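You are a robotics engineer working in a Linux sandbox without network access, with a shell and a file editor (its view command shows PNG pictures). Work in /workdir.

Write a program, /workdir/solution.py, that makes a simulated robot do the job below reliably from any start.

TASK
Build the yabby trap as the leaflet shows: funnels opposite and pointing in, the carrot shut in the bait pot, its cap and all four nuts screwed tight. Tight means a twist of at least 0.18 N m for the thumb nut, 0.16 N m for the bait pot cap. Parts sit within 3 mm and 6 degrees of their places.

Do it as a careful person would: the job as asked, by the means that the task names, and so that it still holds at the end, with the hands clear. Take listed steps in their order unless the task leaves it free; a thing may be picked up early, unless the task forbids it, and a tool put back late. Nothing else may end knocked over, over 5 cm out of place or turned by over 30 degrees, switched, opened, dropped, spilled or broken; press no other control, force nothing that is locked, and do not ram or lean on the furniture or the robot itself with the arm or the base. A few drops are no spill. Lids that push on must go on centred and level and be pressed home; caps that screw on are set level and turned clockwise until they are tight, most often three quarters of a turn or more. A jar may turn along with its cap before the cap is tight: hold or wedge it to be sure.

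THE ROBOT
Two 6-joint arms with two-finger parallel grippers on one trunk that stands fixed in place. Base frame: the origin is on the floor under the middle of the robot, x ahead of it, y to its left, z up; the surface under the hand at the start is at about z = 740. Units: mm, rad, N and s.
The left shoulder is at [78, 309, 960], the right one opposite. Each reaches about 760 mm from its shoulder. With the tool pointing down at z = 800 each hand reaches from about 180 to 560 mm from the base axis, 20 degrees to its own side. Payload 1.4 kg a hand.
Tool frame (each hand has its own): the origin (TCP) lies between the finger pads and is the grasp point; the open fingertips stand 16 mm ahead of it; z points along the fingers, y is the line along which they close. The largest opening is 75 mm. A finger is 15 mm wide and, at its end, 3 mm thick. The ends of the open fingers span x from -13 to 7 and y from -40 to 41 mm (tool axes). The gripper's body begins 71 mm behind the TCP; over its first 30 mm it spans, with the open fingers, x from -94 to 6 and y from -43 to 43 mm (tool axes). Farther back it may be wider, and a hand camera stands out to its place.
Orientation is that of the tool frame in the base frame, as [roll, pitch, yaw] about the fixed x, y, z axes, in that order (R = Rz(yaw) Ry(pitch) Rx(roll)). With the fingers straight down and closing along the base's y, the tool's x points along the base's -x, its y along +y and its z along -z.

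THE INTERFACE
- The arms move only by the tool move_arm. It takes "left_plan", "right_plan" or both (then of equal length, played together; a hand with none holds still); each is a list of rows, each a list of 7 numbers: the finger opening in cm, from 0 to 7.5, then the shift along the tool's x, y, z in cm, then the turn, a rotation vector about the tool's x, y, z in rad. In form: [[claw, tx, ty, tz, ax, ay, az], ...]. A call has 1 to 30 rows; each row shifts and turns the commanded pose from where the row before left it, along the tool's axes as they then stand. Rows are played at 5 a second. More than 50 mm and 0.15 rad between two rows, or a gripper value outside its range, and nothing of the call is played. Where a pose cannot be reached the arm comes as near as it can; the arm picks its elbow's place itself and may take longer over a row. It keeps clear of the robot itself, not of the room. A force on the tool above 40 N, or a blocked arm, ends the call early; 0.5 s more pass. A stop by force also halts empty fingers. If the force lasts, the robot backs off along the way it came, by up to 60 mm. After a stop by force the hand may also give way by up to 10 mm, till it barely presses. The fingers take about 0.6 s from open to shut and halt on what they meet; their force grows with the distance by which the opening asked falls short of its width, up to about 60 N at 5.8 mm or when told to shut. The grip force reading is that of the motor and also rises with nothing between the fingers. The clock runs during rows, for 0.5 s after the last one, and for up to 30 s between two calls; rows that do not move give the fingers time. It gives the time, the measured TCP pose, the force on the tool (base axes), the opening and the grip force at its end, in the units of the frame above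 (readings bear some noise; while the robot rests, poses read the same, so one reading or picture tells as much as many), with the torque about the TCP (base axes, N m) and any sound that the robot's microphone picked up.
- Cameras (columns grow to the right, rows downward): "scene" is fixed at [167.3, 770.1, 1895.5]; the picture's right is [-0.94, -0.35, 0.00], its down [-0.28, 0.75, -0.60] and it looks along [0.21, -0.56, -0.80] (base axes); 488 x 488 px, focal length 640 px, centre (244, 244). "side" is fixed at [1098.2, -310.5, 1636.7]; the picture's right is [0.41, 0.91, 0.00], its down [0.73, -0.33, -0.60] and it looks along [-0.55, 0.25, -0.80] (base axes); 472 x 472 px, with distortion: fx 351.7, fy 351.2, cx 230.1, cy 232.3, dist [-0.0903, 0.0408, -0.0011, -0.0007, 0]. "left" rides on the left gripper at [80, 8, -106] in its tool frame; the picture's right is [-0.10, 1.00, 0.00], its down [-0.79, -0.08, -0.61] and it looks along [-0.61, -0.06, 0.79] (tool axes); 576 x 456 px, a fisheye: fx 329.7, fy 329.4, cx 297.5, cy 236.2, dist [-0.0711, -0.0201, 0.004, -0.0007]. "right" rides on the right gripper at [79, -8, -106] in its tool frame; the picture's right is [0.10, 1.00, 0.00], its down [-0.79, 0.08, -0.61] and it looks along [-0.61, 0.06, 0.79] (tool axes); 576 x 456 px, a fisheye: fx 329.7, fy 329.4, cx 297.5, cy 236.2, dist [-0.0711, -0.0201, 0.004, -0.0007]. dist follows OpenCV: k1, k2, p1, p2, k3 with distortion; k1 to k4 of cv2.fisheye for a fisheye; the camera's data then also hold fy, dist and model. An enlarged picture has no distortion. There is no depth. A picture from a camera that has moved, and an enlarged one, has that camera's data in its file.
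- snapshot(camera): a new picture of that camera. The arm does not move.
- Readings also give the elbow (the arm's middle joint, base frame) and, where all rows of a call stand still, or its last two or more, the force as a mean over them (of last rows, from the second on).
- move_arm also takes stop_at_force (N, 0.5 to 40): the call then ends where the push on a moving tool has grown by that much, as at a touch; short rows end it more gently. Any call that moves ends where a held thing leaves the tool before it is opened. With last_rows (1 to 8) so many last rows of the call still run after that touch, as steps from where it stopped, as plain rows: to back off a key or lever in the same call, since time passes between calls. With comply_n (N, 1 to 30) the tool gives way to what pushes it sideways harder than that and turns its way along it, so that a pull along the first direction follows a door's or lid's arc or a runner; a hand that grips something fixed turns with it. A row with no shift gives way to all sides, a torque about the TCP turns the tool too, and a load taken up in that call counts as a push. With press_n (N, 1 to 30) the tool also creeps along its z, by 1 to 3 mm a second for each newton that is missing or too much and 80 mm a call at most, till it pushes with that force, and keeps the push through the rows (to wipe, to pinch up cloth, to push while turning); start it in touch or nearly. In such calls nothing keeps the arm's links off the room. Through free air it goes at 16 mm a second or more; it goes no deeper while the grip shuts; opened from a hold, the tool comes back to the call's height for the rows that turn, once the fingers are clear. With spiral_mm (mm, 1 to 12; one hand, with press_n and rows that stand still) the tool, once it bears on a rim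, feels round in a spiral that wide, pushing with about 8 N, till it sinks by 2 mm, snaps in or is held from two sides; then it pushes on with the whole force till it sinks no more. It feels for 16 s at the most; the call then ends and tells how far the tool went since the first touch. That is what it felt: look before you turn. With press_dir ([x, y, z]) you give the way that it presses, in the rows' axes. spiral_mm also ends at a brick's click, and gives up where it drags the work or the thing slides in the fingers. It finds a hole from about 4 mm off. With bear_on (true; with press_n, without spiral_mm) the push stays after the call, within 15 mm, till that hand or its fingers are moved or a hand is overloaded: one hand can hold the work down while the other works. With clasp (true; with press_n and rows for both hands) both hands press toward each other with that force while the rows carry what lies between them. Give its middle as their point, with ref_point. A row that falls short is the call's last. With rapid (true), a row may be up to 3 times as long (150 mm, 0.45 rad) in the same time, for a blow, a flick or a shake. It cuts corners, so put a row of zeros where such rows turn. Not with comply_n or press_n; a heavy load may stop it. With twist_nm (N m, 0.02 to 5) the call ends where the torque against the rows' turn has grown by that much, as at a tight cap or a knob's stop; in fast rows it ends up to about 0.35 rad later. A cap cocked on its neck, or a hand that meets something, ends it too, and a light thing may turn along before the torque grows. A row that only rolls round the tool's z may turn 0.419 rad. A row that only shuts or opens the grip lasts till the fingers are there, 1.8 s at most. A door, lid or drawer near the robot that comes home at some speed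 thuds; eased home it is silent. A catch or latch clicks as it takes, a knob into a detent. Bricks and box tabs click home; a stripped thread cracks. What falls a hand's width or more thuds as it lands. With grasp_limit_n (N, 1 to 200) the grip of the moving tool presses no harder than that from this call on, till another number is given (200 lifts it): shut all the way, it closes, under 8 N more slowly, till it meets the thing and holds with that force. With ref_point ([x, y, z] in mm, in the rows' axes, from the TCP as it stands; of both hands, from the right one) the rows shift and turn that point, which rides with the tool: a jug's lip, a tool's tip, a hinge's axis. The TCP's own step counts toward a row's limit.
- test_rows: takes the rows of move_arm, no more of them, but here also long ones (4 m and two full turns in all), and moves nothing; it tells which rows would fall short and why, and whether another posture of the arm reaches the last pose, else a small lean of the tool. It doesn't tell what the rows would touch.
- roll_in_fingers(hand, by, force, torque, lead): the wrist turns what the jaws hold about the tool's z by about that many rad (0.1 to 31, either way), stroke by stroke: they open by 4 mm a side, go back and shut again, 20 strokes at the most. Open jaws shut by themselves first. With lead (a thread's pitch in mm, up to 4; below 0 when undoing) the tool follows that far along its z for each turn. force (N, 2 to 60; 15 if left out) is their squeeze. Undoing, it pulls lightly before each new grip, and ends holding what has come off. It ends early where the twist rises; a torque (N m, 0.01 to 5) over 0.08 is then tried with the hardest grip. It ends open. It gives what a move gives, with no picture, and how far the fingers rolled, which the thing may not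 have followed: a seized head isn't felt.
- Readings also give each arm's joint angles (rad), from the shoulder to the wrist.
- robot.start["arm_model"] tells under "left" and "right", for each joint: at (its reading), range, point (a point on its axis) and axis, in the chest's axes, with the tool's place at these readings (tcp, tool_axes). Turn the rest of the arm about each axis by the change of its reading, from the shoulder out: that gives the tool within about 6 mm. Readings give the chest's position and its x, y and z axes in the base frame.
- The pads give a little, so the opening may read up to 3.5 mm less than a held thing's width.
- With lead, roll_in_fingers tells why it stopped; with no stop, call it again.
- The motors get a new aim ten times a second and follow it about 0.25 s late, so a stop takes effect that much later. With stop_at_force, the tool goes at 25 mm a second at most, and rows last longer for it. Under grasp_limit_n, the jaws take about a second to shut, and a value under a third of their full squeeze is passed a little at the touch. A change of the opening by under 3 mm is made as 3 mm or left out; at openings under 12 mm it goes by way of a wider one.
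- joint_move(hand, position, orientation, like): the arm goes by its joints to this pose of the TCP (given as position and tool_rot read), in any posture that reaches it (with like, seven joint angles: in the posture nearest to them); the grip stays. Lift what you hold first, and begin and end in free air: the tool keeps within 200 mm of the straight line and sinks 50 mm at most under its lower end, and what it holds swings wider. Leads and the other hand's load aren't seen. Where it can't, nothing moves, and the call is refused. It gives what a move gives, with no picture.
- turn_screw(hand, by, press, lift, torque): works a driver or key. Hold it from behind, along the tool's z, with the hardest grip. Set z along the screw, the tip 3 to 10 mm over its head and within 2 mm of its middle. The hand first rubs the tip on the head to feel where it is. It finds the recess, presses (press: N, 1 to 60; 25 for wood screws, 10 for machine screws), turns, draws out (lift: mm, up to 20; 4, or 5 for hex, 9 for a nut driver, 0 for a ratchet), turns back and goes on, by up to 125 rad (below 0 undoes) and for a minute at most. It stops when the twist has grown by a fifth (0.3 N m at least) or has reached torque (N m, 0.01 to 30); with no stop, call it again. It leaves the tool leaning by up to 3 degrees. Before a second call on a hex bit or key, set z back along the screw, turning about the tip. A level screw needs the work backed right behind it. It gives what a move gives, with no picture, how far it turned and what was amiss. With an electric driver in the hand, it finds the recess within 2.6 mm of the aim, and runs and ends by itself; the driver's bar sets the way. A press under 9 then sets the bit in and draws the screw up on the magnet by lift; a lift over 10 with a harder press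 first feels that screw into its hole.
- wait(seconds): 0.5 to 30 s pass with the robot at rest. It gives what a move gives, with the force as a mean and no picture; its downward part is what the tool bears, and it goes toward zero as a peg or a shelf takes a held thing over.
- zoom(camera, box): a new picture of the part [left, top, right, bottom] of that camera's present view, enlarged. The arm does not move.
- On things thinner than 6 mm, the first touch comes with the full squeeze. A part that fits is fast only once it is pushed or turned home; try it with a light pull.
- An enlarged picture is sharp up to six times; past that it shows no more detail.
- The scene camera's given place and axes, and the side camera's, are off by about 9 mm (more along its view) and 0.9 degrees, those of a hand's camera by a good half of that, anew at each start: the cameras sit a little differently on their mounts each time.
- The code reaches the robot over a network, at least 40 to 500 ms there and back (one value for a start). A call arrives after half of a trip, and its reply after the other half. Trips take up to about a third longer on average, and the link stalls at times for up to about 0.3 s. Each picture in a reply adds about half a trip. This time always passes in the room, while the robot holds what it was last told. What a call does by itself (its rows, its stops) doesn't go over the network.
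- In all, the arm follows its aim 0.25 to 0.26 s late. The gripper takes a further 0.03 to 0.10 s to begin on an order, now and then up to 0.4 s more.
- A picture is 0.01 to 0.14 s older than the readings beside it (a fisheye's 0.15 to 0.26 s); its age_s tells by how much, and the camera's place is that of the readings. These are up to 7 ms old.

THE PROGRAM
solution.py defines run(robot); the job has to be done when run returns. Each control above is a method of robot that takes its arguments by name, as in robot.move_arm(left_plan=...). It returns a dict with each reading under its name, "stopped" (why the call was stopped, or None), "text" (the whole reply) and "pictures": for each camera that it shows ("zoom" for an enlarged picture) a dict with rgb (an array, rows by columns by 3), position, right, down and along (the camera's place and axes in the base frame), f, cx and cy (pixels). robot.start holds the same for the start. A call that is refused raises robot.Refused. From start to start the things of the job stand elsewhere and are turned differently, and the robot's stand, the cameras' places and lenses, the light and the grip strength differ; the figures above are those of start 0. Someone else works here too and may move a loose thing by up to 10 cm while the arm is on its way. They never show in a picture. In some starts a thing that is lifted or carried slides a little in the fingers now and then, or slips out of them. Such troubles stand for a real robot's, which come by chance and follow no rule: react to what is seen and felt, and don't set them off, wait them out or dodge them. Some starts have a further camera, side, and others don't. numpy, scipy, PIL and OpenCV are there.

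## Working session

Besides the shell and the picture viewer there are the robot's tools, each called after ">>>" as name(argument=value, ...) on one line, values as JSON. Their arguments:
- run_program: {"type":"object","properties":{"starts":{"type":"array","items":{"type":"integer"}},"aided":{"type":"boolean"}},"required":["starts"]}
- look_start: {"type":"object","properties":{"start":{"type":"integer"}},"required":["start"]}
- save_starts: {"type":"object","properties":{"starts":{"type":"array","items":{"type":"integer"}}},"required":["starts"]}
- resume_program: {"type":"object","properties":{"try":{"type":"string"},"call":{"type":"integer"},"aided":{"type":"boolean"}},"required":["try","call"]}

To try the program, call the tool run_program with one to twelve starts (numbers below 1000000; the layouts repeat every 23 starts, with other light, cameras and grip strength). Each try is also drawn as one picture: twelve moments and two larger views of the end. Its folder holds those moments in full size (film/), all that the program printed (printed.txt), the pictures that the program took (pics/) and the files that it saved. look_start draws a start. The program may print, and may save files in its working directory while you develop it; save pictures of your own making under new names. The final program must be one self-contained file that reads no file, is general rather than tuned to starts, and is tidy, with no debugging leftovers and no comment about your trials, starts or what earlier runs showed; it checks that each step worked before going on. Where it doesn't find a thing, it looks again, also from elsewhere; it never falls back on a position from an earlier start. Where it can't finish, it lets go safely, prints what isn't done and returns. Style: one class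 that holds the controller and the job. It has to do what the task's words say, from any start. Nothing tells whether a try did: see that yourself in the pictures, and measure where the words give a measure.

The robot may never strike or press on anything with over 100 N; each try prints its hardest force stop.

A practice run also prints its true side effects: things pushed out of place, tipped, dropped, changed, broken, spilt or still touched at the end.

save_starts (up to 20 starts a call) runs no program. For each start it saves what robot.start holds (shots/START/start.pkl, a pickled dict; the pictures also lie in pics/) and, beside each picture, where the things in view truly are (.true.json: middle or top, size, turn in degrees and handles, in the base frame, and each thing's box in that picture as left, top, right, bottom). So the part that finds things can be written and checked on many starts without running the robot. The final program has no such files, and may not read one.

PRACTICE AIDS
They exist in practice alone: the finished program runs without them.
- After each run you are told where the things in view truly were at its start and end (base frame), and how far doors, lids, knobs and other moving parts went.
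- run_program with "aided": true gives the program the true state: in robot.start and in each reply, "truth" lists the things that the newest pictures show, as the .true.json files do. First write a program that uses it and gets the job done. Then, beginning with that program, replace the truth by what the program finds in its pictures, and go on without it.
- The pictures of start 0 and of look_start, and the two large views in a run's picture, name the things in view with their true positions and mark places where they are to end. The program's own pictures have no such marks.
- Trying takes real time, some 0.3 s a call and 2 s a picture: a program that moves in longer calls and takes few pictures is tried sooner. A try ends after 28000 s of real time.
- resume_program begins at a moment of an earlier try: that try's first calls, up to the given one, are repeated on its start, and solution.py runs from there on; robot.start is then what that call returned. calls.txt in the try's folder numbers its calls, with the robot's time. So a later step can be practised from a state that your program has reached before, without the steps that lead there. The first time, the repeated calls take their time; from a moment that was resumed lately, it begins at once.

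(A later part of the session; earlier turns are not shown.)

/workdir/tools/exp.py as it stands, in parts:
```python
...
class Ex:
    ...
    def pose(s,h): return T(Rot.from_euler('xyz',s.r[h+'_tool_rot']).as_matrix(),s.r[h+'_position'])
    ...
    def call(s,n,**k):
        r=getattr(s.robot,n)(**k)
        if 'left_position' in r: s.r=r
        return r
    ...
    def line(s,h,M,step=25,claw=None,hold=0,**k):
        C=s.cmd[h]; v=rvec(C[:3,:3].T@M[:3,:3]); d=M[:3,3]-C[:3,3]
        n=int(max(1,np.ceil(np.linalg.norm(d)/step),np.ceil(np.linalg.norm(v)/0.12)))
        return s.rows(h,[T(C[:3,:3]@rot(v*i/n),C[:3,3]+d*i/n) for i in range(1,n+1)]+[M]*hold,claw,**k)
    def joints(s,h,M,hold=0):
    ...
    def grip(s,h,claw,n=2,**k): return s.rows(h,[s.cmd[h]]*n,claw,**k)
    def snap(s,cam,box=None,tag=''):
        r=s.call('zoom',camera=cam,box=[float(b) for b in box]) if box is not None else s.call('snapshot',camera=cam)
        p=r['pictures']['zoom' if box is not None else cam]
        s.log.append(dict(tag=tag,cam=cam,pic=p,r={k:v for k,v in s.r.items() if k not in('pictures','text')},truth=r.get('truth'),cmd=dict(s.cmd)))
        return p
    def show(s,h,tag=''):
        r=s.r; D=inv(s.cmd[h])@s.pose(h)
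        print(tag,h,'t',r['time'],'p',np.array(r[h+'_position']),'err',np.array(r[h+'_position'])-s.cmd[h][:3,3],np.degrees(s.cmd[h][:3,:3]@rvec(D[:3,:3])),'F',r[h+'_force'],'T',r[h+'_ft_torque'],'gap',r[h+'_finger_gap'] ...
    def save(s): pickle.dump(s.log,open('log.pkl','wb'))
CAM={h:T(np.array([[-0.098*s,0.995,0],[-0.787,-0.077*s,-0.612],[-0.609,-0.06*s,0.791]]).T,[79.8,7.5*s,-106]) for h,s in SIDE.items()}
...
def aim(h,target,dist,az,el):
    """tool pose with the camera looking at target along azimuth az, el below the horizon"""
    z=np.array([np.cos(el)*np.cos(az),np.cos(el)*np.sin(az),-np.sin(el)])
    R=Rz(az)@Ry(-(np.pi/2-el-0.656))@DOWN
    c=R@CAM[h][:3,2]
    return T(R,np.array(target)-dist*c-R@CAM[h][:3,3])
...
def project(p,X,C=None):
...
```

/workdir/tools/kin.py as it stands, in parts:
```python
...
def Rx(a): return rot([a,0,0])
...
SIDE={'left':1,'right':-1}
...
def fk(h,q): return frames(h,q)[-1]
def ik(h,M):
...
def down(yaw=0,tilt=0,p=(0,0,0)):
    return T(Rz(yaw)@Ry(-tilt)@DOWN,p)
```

```bash
cd /workdir; cat > solution.py <<'E'
import sys; sys.path.insert(0,'/workdir/tools')
from exp import *
def run(robot):
    e=Ex(robot); rad=np.radians
    def look(h,t,dist,az,el,sizes,tag):
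        M=aim(h,t,dist,rad(az),rad(el))
        print(tag,M[:3,3],ik(h,M))
        if e.joints(h,M,hold=2) is None: return
        p=e.snap(h,tag=tag); e.show(h,tag)
        u=project(p,t)[0]
        for s in sizes:
            w=s/2/dist*330; e.snap(h,[u[0]-w,u[1]-w,u[0]+w,u[1]+w],tag)
    e.joints('left',down(0.8,0,[250,500,990]))
    look('right',[301,7,760],330,45,60,[300,120],'base')
    look('right',[301,7,760],330,70,45,[300],'base2')
    e.joints('right',down(0,0,[330,-300,980]))
    look('right',[344,-422,746],200,-20,60,[70],'nut')
    look('right',[497,-134,752],200,20,55,[90],'cap')
    look('right',[428,-336,764],220,0,50,[90],'carrot')
    e.joints('right',down(0,0.3,[430,-300,980]))
    look('right',[700,-253,760],330,0,40,[340],'rim')
    e.joints('right',down(0,0,[330,-300,980]))
    look('left',[362,451,852],190,20,70,[60],'post')
    look('left',[354,334,810],270,0,50,[160],'post2')
    look('left',[550,260,830],300,0,50,[260],'rack')
    e.save()
E
cat > tools/mosaic.py <<'E'
import sys,glob
from PIL import Image,ImageDraw
def mosaic(fs,out,cols=3,size=576):
    rows=(len(fs)+cols-1)//cols
    W=Image.new('RGB',(cols*size,rows*size))
    for k,f in enumerate(fs):
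        im=(Image.open(f) if isinstance(f,str) else Image.fromarray(f)).convert('RGB'); s=size/max(im.size)
        im=im.resize((int(im.size[0]*s),int(im.size[1]*s)),Image.LANCZOS)
        ImageDraw.Draw(im).text((3,3),f.split('/')[-1] if isinstance(f,str) else str(k),fill=(255,0,255))
        W.paste(im,((k%cols)*size,(k//cols)*size))
    W.save(out)
if __name__=='__main__':
    mosaic(sys.argv[3:],'/workdir/v/z.png',int(sys.argv[1]),int(sys.argv[2]))
E
```

```text
(no output)
```

>>> run_program(starts=[19], aided=true)

```text
start 19: the program ran to its end; ended at 35 s after 32 calls; force stops 0; side effects: none; picture: runs/005_start19/film.png
truly, at the start (base frame, mm): yabby trap base middle [301.0, 7.0, 811.0], turned -177.0 degrees; corner post middle [362.0, 451.0, 796.0], turned -102.0 degrees; mesh wall middle [556.0, 143.0, 800.0], turned 2.0 degrees; corner post middle [420.0, 386.0, 796.0], turned -99.0 degrees; mesh wall middle [554.0, 197.0, 800.0], turned 2.0 degrees; corner post middle [465.0, 511.0, 796.0], turned -89.0 degrees; funnel wall middle [551.0, 260.0, 800.0], turned 2.0 degrees; corner post middle [354.0, 334.0, 796.0], turned -70.0 degrees; funnel wall middle [550.0, 314.0, 800.0], turned 2.0 degrees; carrot chunk middle [428.0, -336.0, 764.0], turned -105.0 degrees; top rim middle [767.0, -253.0, 764.0], turned -5.0 degrees; thumb nut middle [344.0, -422.0, 746.0], turned 110.0 degrees; thumb nut middle [302.0, -204.0, 746.0], turned 41.0 degrees; thumb nut middle [543.0, -369.0, 746.0], turned -108.0 degrees; thumb nut middle [521.0, -574.0, 746.0], turned -37.0 degrees; bait pot cap middle [497.0, -134.0, 752.0], turned -16.0 degrees
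truly, at the end (base frame, mm): yabby trap base middle [301.0, 7.0, 811.0], turned -177.0 degrees; corner post middle [362.0, 451.0, 796.0], turned -102.0 degrees; mesh wall middle [556.0, 143.0, 800.0], turned 2.0 degrees; corner post middle [420.0, 386.0, 796.0], turned -99.0 degrees; mesh wall middle [554.0, 197.0, 800.0], turned 2.0 degrees; corner post middle [465.0, 511.0, 796.0], turned -89.0 degrees; funnel wall middle [551.0, 260.0, 800.0], turned 2.0 degrees; corner post middle [354.0, 334.0, 796.0], turned -70.0 degrees; funnel wall middle [550.0, 314.0, 800.0], turned 2.0 degrees; carrot chunk middle [428.0, -336.0, 764.0], turned -105.0 degrees; top rim middle [767.0, -253.0, 764.0], turned -5.0 degrees; thumb nut middle [344.0, -422.0, 746.0], turned 110.0 degrees; thumb nut middle [302.0, -204.0, 746.0], turned 41.0 degrees; thumb nut middle [543.0, -369.0, 746.0], turned -108.0 degrees; thumb nut middle [521.0, -574.0, 746.0], turned -37.0 degrees; bait pot cap middle [497.0, -134.0, 752.0], turned -16.0 degrees
base [239.23 -72.16 929.63] (array([0.88, 0.37, 1.61, 1.29, 1.56, 0.1 ]), np.float64(0.2479266476237323))
base right t 4.5 p [239.8 -71.9 930.4] err [0.57 0.26 0.77] [ 0.32 -0.2  -0.4 ] F [-0.8, -1.5, 1.2] T [-0.02, -0.01, -0.04] gap 75.0 0.0
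base2 [ 264.62 -128.92  898.06] (array([ 0.74,  0.07,  2.07,  0.89,  1.51, -0.48]), np.float64(0.6475150749379397))
base2 right t 7.1 p [ 264.  -129.2  896.8] err [-0.62 -0.28 -1.26] [-0.59  0.12  0.1 ] F [3.0, 2.3, 0.8] T [-0.07, 0.01, -0.02] gap 75.0 0.0
nut [ 309.81 -414.34  803.26] (array([-0.41,  0.52,  1.95,  0.81,  1.58, -0.06]), np.float64(0.7301777151529687))
nut right t 12.8 p [ 314.8 -414.2  805.4] err [4.99 0.14 2.14] [-0.32 -0.82  0.32] F [0.0, 1.1, 1.4] T [0.02, 0.05, -0.05] gap 75.0 0.0
cap [ 461.32 -151.77  806.02] (array([0.35, 0.98, 1.09, 1.12, 1.57, 0.  ]), np.float64(0.41644693723472015))
cap right t 16.4 p [ 463.6 -151.6  807.3] err [2.28 0.17 1.28] [ 0.54 -0.54  0.07] F [-3.0, -1.5, 0.1] T [0.0, -0.05, 0.04] gap 75.0 0.1
carrot [ 371.   -341.7   829.65] (array([-0.12,  0.43,  1.91,  0.76,  1.57, -0.12]), np.float64(0.7808835083438375))
carrot right t 19.4 p [ 372.1 -341.7  826.3] err [ 1.1  -0.   -3.35] [-0.09  0.64 -0.09] F [3.8, -0.6, -0.5] T [-0.03, 0.04, -0.02] gap 75.0 0.0
rim [ 548.34 -265.3   885.32] (array([0.07, 0.91, 0.87, 1.15, 1.59, 0.07]), np.float64(0.25172948972973985))
rim right t 23.7 p [ 548.6 -265.6  889.1] err [ 0.26 -0.3   3.78] [ 0.42 -0.88  0.06] F [-11.3, -1.7, -1.7] T [0.03, -0.03, 0.06] gap 75.0 0.0
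post [341.06 447.53 905.05] (array([-0.45,  0.67,  1.33,  1.45,  1.6 , -0.1 ]), np.float64(0.08565900901880719))
post left t 28.5 p [340.3 446.6 908. ] err [-0.76 -0.93  2.95] [-0.01 -0.55  0.26] F [-5.0, -2.1, 0.1] T [-0.03, -0.04, 0.04] gap 75.0 0.1
post2 [264.91 342.7  913.88] (array([-0.17, -0.08,  2.16,  1.02,  1.56, -0.17]), np.float64(0.5172801885500427))
post2 left t 31.0 p [265.4 343.3 915.3] err [0.49 0.6  1.42] [0.09 0.29 0.38] F [2.1, 0.6, 1.8] T [0.05, -0.02, 0.05] gap 75.0 0.1
rack [441.65 270.5  956.81] (array([0.07, 0.58, 1.16, 1.36, 1.57, 0.07]), np.float64(0.17556052755794838))
rack left t 34.0 p [441.2 270.6 959. ] err [-0.45  0.1   2.19] [-0.49 -0.39 -0.11] F [-6.8, 0.7, -2.5] T [-0.02, -0.03, -0.02] gap 75.0 0.0
```

```bash
cd /workdir; ls runs/005_start19/pics | grep png | tr '\n' ' '; python3 tools/mosaic.py 4 480 $(ls runs/005_start19/pics/*.png | grep -v 000_ | head -11); cp v/z.png v/z1.png;  python3 tools/mosaic.py 4 480 $(ls runs/005_start19/pics/*.png | grep -v 000_ | tail -8)
```

```text
000_left.png 000_right.png 000_scene.png 000_side.png 003_right.png 004_zoom.png 005_zoom.png 008_right.png 009_zoom.png 013_right.png 014_zoom.png 017_right.png 018_zoom.png 020_right.png 021_zoom.png 025_right.png 026_zoom.png 030_left.png 031_zoom.png 033_left.png 034_zoom.png 037_left.png 038_zoom.png 
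```

View /workdir/v/z1.png

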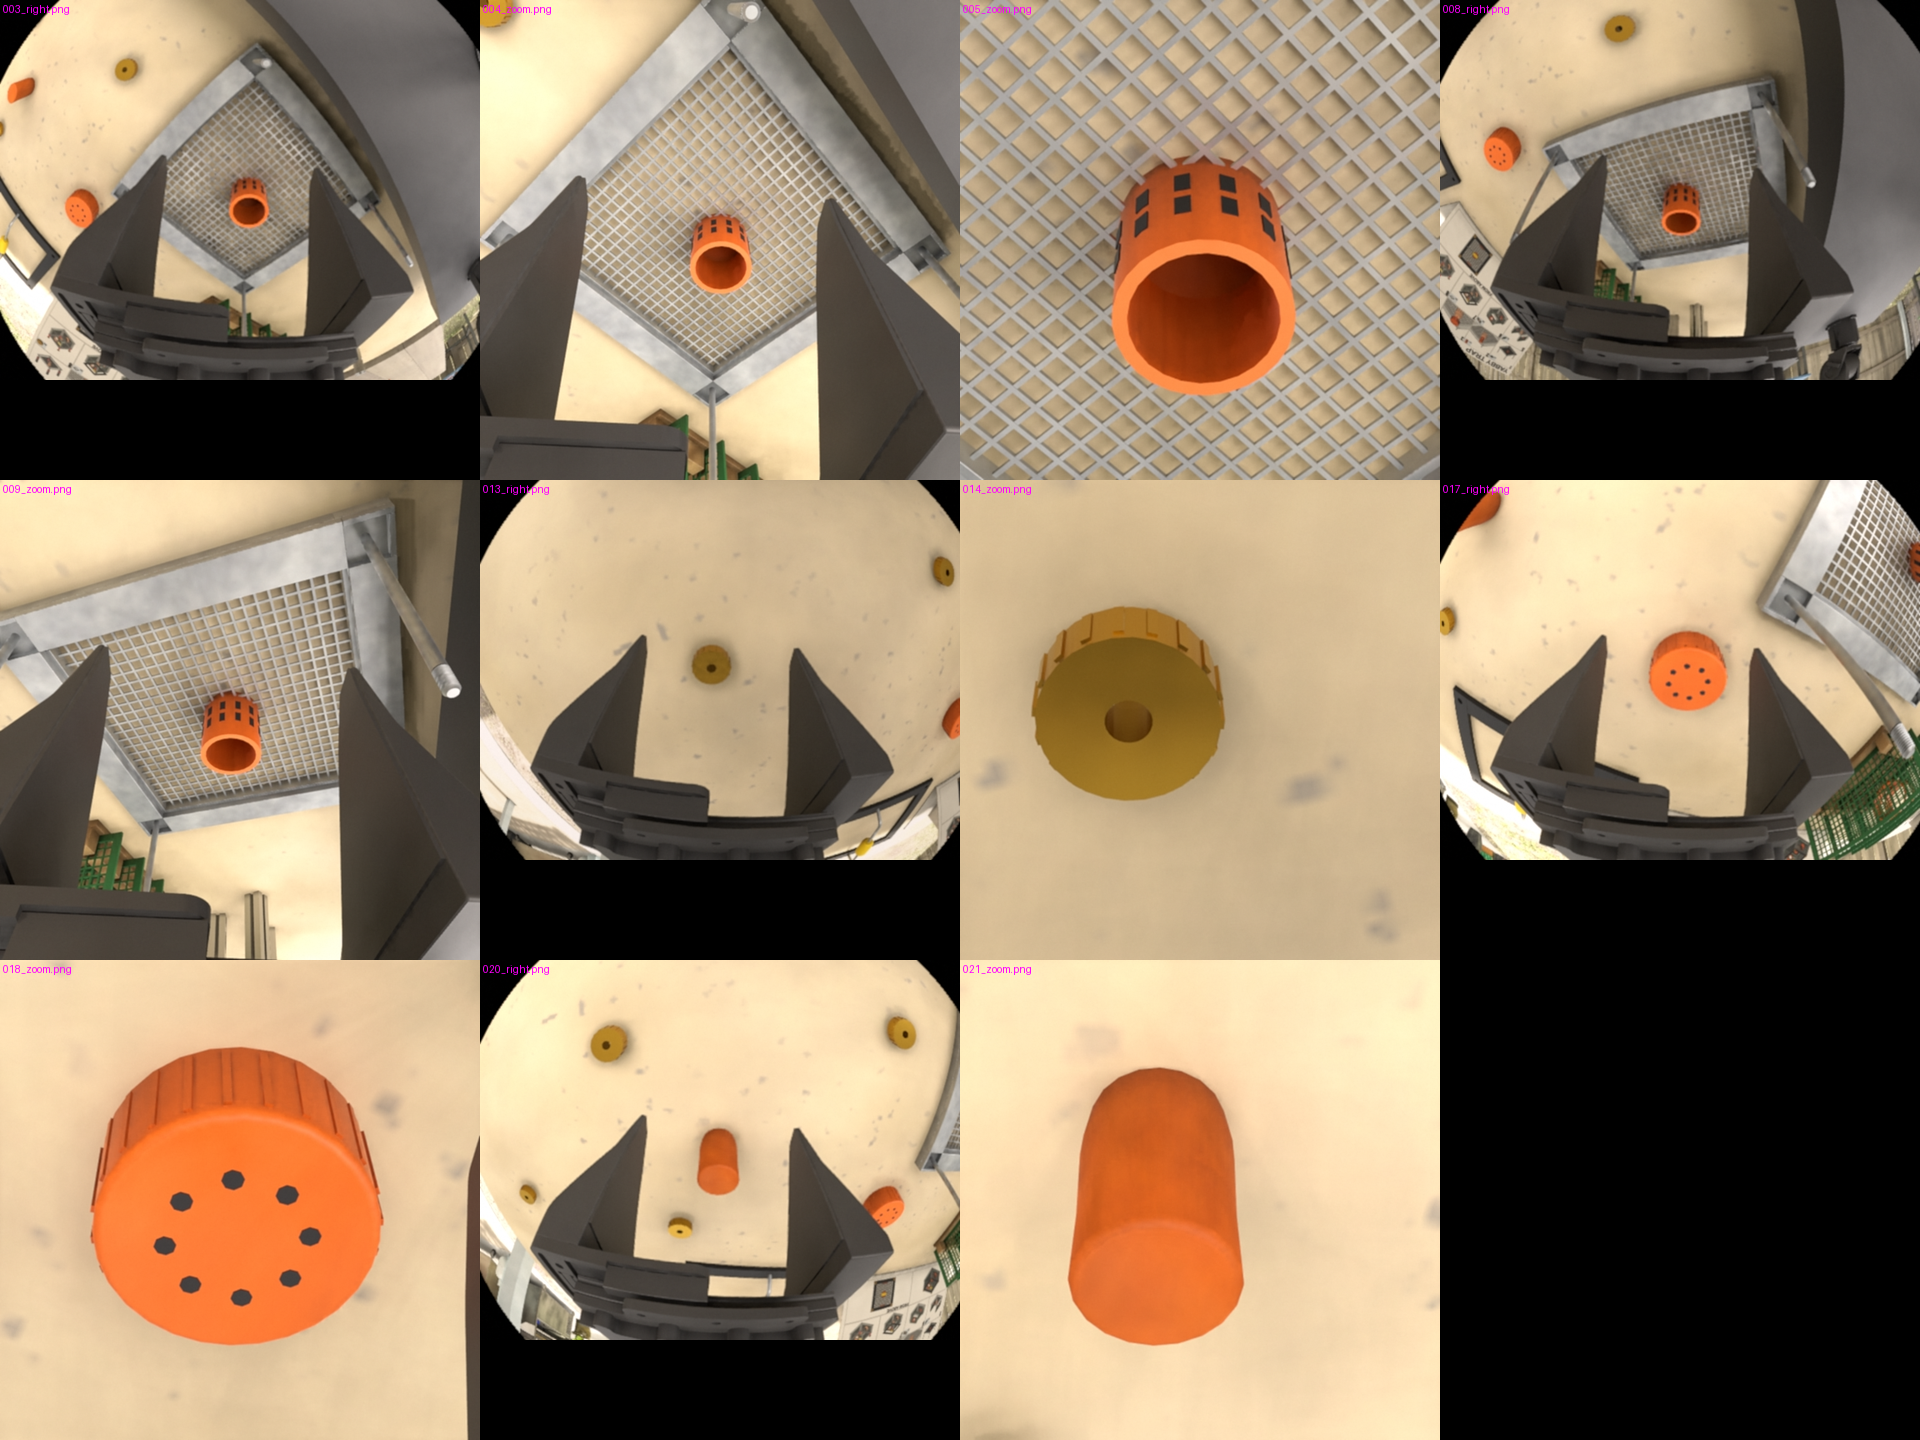

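View /workdir/v/z.png

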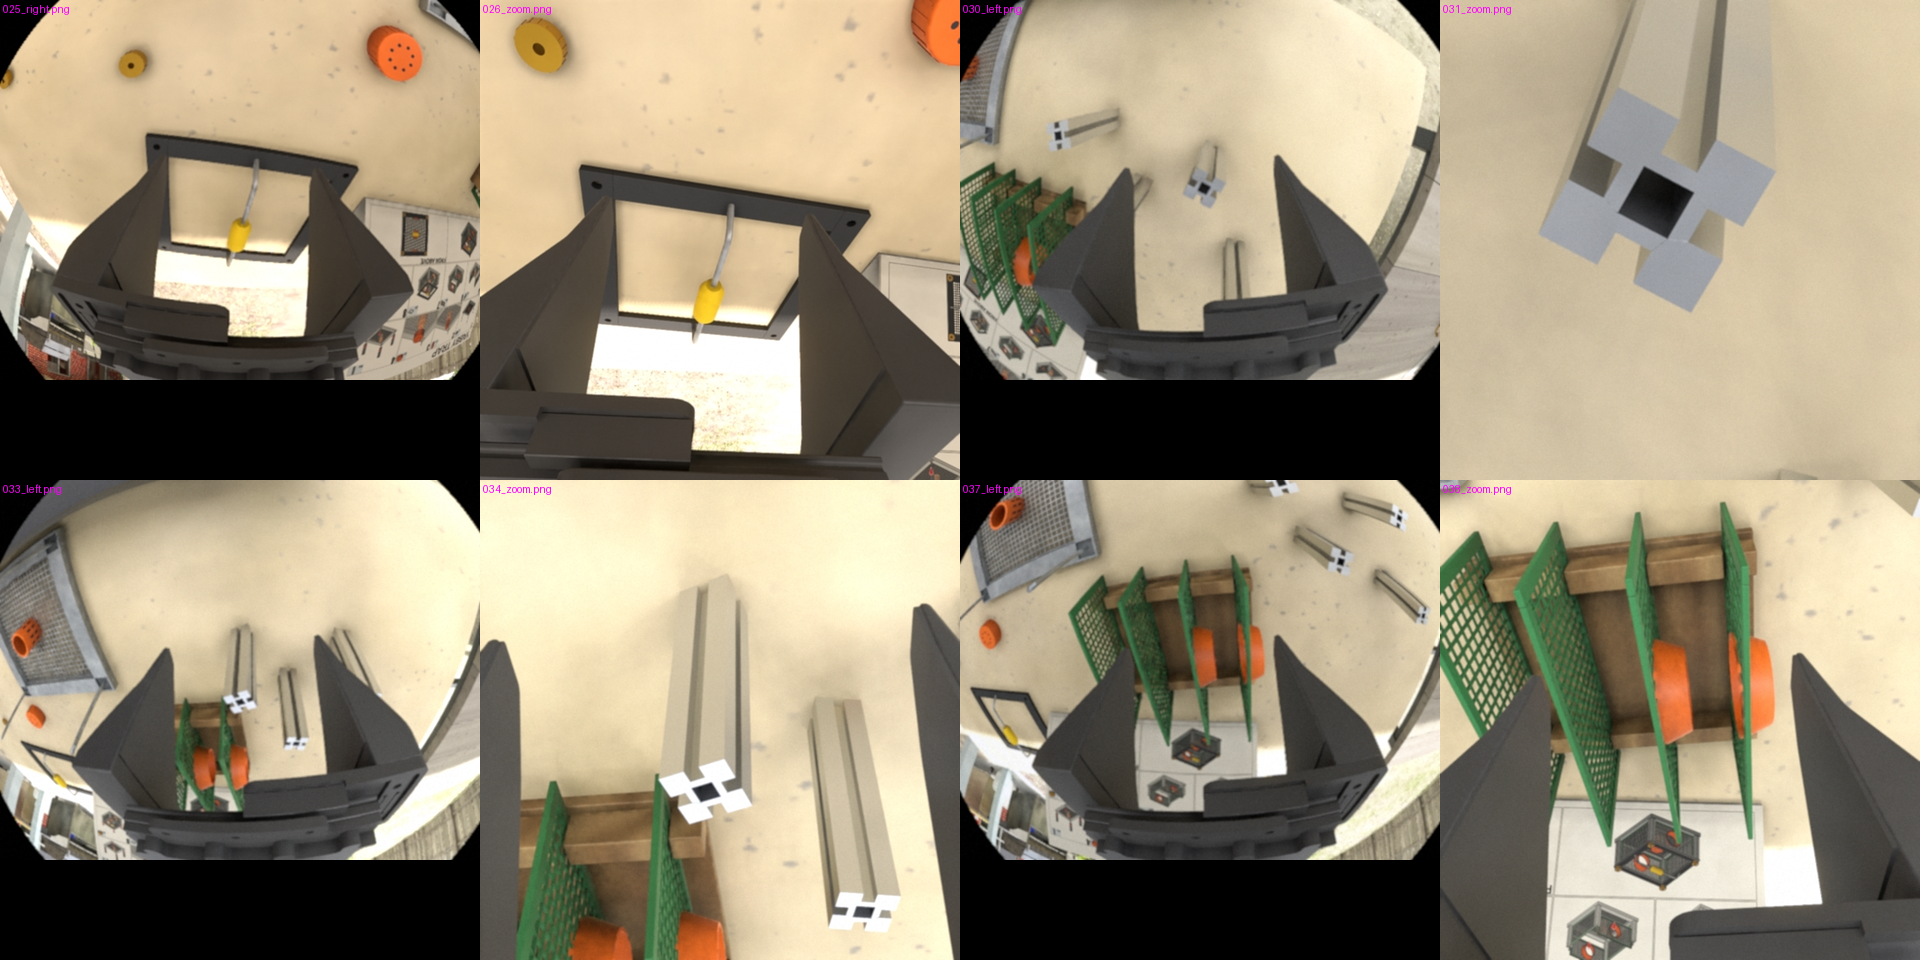

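```bash
cd /workdir; cat > solution.py <<'E'
import sys; sys.path.insert(0,'/workdir/tools')
from exp import *
def run(robot):
    e=Ex(robot); rad=np.radians; h='right'
    b=np.array([588,-44,785.])
    az=np.arctan2(b[1]+300,b[0]-60)
    e.joints(h,down(az,rad(30),b+[-30,-15,170]))
    e.line(h,down(az,rad(30),b+[0,0,60]),hold=2); e.show(h); e.snap(h); e.snap('scene',[150,170,240,260]); e.snap('side',[205,210,285,290])
    e.line(h,down(az,rad(30),b),step=10,hold=2); e.show(h); e.snap(h); e.snap('scene',[150,170,240,260]); e.snap('side',[205,210,285,290])
    e.grip(h,0,4); e.show(h,'grip')
    e.line(h,down(az,rad(30),b+[0,0,30]),step=10,hold=3); e.show(h,'up'); e.snap(h); e.snap('scene',[90,120,290,320]); e.snap('side',[160,170,330,340])
    e.line(h,down(az,rad(30),b+[0,0,60]),step=10,hold=3); e.show(h,'up'); e.snap(h); e.snap('scene',[90,120,290,320]); r=e.snap('side',[160,170,330,340])
    print([t for t in e.log[-1]['truth'] if 'base' in t['name']])
    e.line(h,down(az,rad(30),b+[-70,0,60]),step=10,hold=3); e.show(h,'up')
    e.line(h,down(az,rad(30),b+[-70,0,0]),step=10,hold=3); e.show(h,'down')
    e.grip(h,7.5,4); e.show(h,'open')
    e.line(h,down(az,rad(30),b+[-70,0,170]),hold=3); e.show(h,'up')
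    e.save()
E
```

```text
(no output)
```

>>> run_program(starts=[0], aided=true)

```text
start 0: the program ran to its end; ended at 22 s after 22 calls; force stops 0; side effects: none; picture: runs/006_start0/film.png
truly, at the start (base frame, mm): yabby trap base middle [588.0, -44.0, 811.0], turned -91.0 degrees; corner post middle [363.0, 331.0, 796.0], turned -104.0 degrees; mesh wall middle [550.0, 136.0, 800.0], turned 4.0 degrees; corner post middle [613.0, 405.0, 796.0], turned -123.0 degrees; mesh wall middle [546.0, 190.0, 800.0], turned 4.0 degrees; corner post middle [481.0, 392.0, 796.0], turned -119.0 degrees; funnel wall middle [541.0, 253.0, 800.0], turned 4.0 degrees; corner post middle [535.0, 365.0, 796.0], turned -114.0 degrees; funnel wall middle [537.0, 307.0, 800.0], turned 4.0 degrees; carrot chunk middle [399.0, -448.0, 764.0], turned 129.0 degrees; top rim middle [716.0, -431.0, 764.0], turned -1.0 degrees; thumb nut middle [566.0, -226.0, 746.0], turned -148.0 degrees; thumb nut middle [497.0, -278.0, 746.0], turned -42.0 degrees; thumb nut middle [361.0, 4.0, 746.0], turned -156.0 degrees; thumb nut middle [508.0, -442.0, 746.0], turned -153.0 degrees; bait pot cap middle [364.0, -307.0, 752.0], turned -96.0 degrees
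truly, at the end (base frame, mm): yabby trap base middle [497.0, -68.0, 811.0], turned -89.0 degrees; corner post middle [363.0, 331.0, 796.0], turned -104.0 degrees; mesh wall middle [550.0, 136.0, 800.0], turned 4.0 degrees; corner post middle [613.0, 405.0, 796.0], turned -123.0 degrees; mesh wall middle [546.0, 190.0, 800.0], turned 4.0 degrees; corner post middle [481.0, 392.0, 796.0], turned -119.0 degrees; funnel wall middle [541.0, 253.0, 800.0], turned 4.0 degrees; corner post middle [535.0, 365.0, 796.0], turned -114.0 degrees; funnel wall middle [537.0, 307.0, 800.0], turned 4.0 degrees; carrot chunk middle [399.0, -448.0, 764.0], turned 129.0 degrees; top rim middle [716.0, -431.0, 764.0], turned -1.0 degrees; thumb nut middle [566.0, -226.0, 746.0], turned -148.0 degrees; thumb nut middle [497.0, -278.0, 746.0], turned -42.0 degrees; thumb nut middle [357.0, 4.0, 746.0], turned -156.0 degrees; thumb nut middle [508.0, -442.0, 746.0], turned -153.0 degrees; bait pot cap middle [364.0, -307.0, 752.0], turned -96.0 degrees
 right t 4.3 p [585.7 -44.8 850.1] err [-2.3 -0.8  5.1] [ 0.21  0.2  -0.4 ] F [-7.2, -3.8, 0.1] T [0.0, 0.05, -0.05] gap 74.9 0.1
 right t 6.8 p [590.3 -42.7 795.1] err [ 2.3  1.3 10.1] [ 0.54 -0.72 -0.35] F [0.0, -0.5, 1.4] T [-0.02, 0.04, -0.02] gap 74.9 0.0
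grip right t 8.6 p [588.6 -41.2 792.3] err [0.6 2.8 7.3] [ 0.55 -0.4  -0.2 ] F [1.6, 1.0, 2.8] T [-0.02, 0.17, -0.04] gap 43.0 59.6
up right t 10.4 p [583.6 -46.4 794.1] err [ -4.4  -2.4 -20.9] [-1.4   1.07  0.37] F [-5.3, -2.6, -5.9] T [-0.14, -0.22, 0.02] gap 42.7 58.2
up right t 12.4 p [565.  -59.2 796.9] err [-23.  -15.2 -48.1] [-4.88  6.04  1.15] F [-10.0, -5.0, -11.4] T [-0.15, -0.36, 0.13] gap 42.5 57.2
[{'name': 'yabby trap base', 'centre': [561.0, -63.0, 812.0], 'size': [254.0, 254.0, 142.0], 'yaw': -89.0, 'tilt': 0, 'foot_top_z': [740.0, 884.0]}]
up right t 15.2 p [499.2 -62.5 796. ] err [-18.8 -18.5 -49. ] [-5.42  5.58  0.39] F [8.5, 4.4, -11.7] T [-0.22, -0.22, 0.07] gap 42.2 56.9
down right t 17.6 p [498.8 -62.5 793.3] err [-19.2 -18.5   8.3] [-4.77  4.58  0.02] F [0.4, 0.3, 10.0] T [-0.3, 0.1, 0.06] gap 42.2 56.1
open right t 19.1 p [520.2 -45.7 796.9] err [ 2.2 -1.7 11.9] [-0.17 -1.07  0.04] F [-1.8, -1.1, 3.0] T [-0.19, 0.06, -0.01] gap 74.9 0.0
up right t 21.7 p [519.  -46.8 944. ] err [  1.   -2.8 -11. ] [-0.79  0.87  0.05] F [-0.2, -0.7, -2.6] T [-0.03, -0.08, 0.03] gap 74.9 0.0
```

```bash
cd /workdir; python3 tools/mosaic.py 3 500 $(ls runs/006_start0/pics/*.png | grep -v 000_ | sed -n '4,6p;10,12p')
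```

```text
(no output)
```

View /workdir/v/z.png

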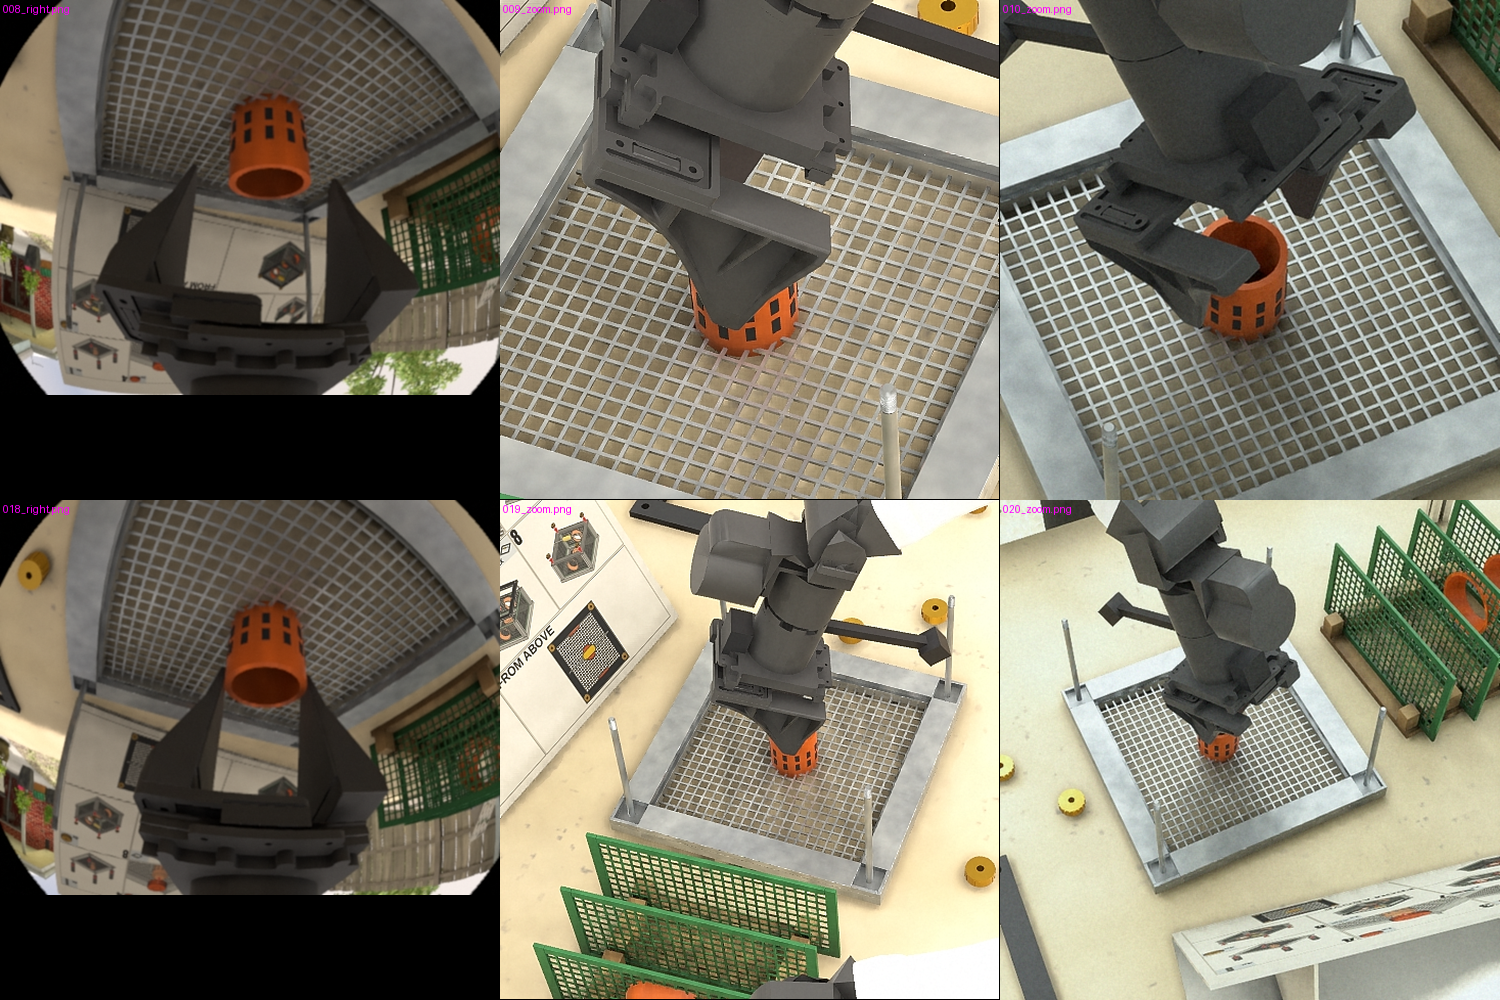

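```bash
cd /workdir; cat > solution.py <<'E'
import sys; sys.path.insert(0,'/workdir/tools')
from exp import *
def run(robot):
    e=Ex(robot); rad=np.radians; rng=np.random.default_rng(1)
    def sync(h,M):
        e.call('joint_move',hand=h,position=list(M[:3,3]),orientation=list(Rot.from_matrix(M[:3,:3]).as_euler('xyz'))); e.cmd[h]=M
    data=[]
    h='right'
    sync(h,down(0.3,0.3,[450,-200,900]))
    q=ik(h,e.cmd[h])[0]
    def step(q,hold,tag):
        e.rows(h,[fk(h,q)]*(1+hold)); data.append(dict(tag=tag,qc=q.copy(),q=e.q(h),qp=ik(h,e.pose(h))[0],F=e.r[h+'_force'],t=e.r['time']))
    for k in range(3): step(q,2,'still')
    for d in [1]*12+[-1]*16+[1]*8:
        q=q+d*np.array([1,1,1,2,2,2])*0.003; step(q,0,'ramp')
    for k in range(3): step(q,4,'still')
    q0=q.copy()
    for k in range(30):
        q=q0+rng.uniform(-1,1,6)*0.025; step(q,k%2*2,'rand')
    pickle.dump(data,open('fric.pkl','wb'))
    sync('right',down(-0.3,0,[300,-400,960])); sync('left',down(0.3,0,[250,500,980]))
    for h in ('right','left'):
        s=SIDE[h]; n=0
        while n<22:
            az=rad(rng.uniform(-10,130))*-s; el=rad(rng.uniform(25,75)); dist=rng.uniform(270,380)
            M=aim(h,np.array([301,7,760])+rng.uniform(-40,40,3)*[1,1,0],dist,az,el)
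            M[:3,:3]=M[:3,:3]@Rx(rng.uniform(-.25,.25))
            qq,m=ik(h,M); c=(M@CAM[h])[:3,3]
            if m<0.08 or M[2,3]<915 or c[2]<950 or M[0,3]<200 or c[0]<130 or abs(c[1])<60 and c[0]<180: continue
            e.joints(h,M,hold=2); e.snap(h,tag='cal'); n+=1
            if n<7:
                u=project(e.log[-1]['pic'],[301,7,760])[0]; w=140; e.snap(h,[u[0]-w,u[1]-w,u[0]+w,u[1]+w],'calz')
        e.joints(h,down(0.3*s,0,[280,450*s,980]))
    for b in ([160,165,290,295],[185,225,250,290],[235,180,300,245],[190,140,255,205],[190,185,255,250]): e.snap('scene',b,'scene')
    e.save()
E
```

```text
(no output)
```

>>> run_program(starts=[19])

```text
start 19: the program ran to its end; ended at 210 s after 182 calls; force stops 0; side effects: none; picture: runs/007_start19/film.png
truly, at the start (base frame, mm): yabby trap base middle [301.0, 7.0, 811.0], turned -177.0 degrees; corner post middle [362.0, 451.0, 796.0], turned -102.0 degrees; mesh wall middle [556.0, 143.0, 800.0], turned 2.0 degrees; corner post middle [420.0, 386.0, 796.0], turned -99.0 degrees; mesh wall middle [554.0, 197.0, 800.0], turned 2.0 degrees; corner post middle [465.0, 511.0, 796.0], turned -89.0 degrees; funnel wall middle [551.0, 260.0, 800.0], turned 2.0 degrees; corner post middle [354.0, 334.0, 796.0], turned -70.0 degrees; funnel wall middle [550.0, 314.0, 800.0], turned 2.0 degrees; carrot chunk middle [428.0, -336.0, 764.0], turned -105.0 degrees; top rim middle [767.0, -253.0, 764.0], turned -5.0 degrees; thumb nut middle [344.0, -422.0, 746.0], turned 110.0 degrees; thumb nut middle [302.0, -204.0, 746.0], turned 41.0 degrees; thumb nut middle [543.0, -369.0, 746.0], turned -108.0 degrees; thumb nut middle [521.0, -574.0, 746.0], turned -37.0 degrees; bait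 pot cap middle [497.0, -134.0, 752.0], turned -16.0 degrees
truly, at the end (base frame, mm): yabby trap base middle [301.0, 7.0, 811.0], turned -177.0 degrees; corner post middle [362.0, 451.0, 796.0], turned -102.0 degrees; mesh wall middle [556.0, 143.0, 800.0], turned 2.0 degrees; corner post middle [420.0, 386.0, 796.0], turned -99.0 degrees; mesh wall middle [554.0, 197.0, 800.0], turned 2.0 degrees; corner post middle [465.0, 511.0, 796.0], turned -89.0 degrees; funnel wall middle [551.0, 260.0, 800.0], turned 2.0 degrees; corner post middle [354.0, 334.0, 796.0], turned -70.0 degrees; funnel wall middle [550.0, 314.0, 800.0], turned 2.0 degrees; carrot chunk middle [428.0, -336.0, 764.0], turned -105.0 degrees; top rim middle [767.0, -253.0, 764.0], turned -5.0 degrees; thumb nut middle [344.0, -422.0, 746.0], turned 110.0 degrees; thumb nut middle [302.0, -204.0, 746.0], turned 41.0 degrees; thumb nut middle [543.0, -369.0, 746.0], turned -108.0 degrees; thumb nut middle [521.0, -574.0, 746.0], turned -37.0 degrees; bait pot cap middle [497.0, -134.0, 752.0], turned -16.0 degrees
```

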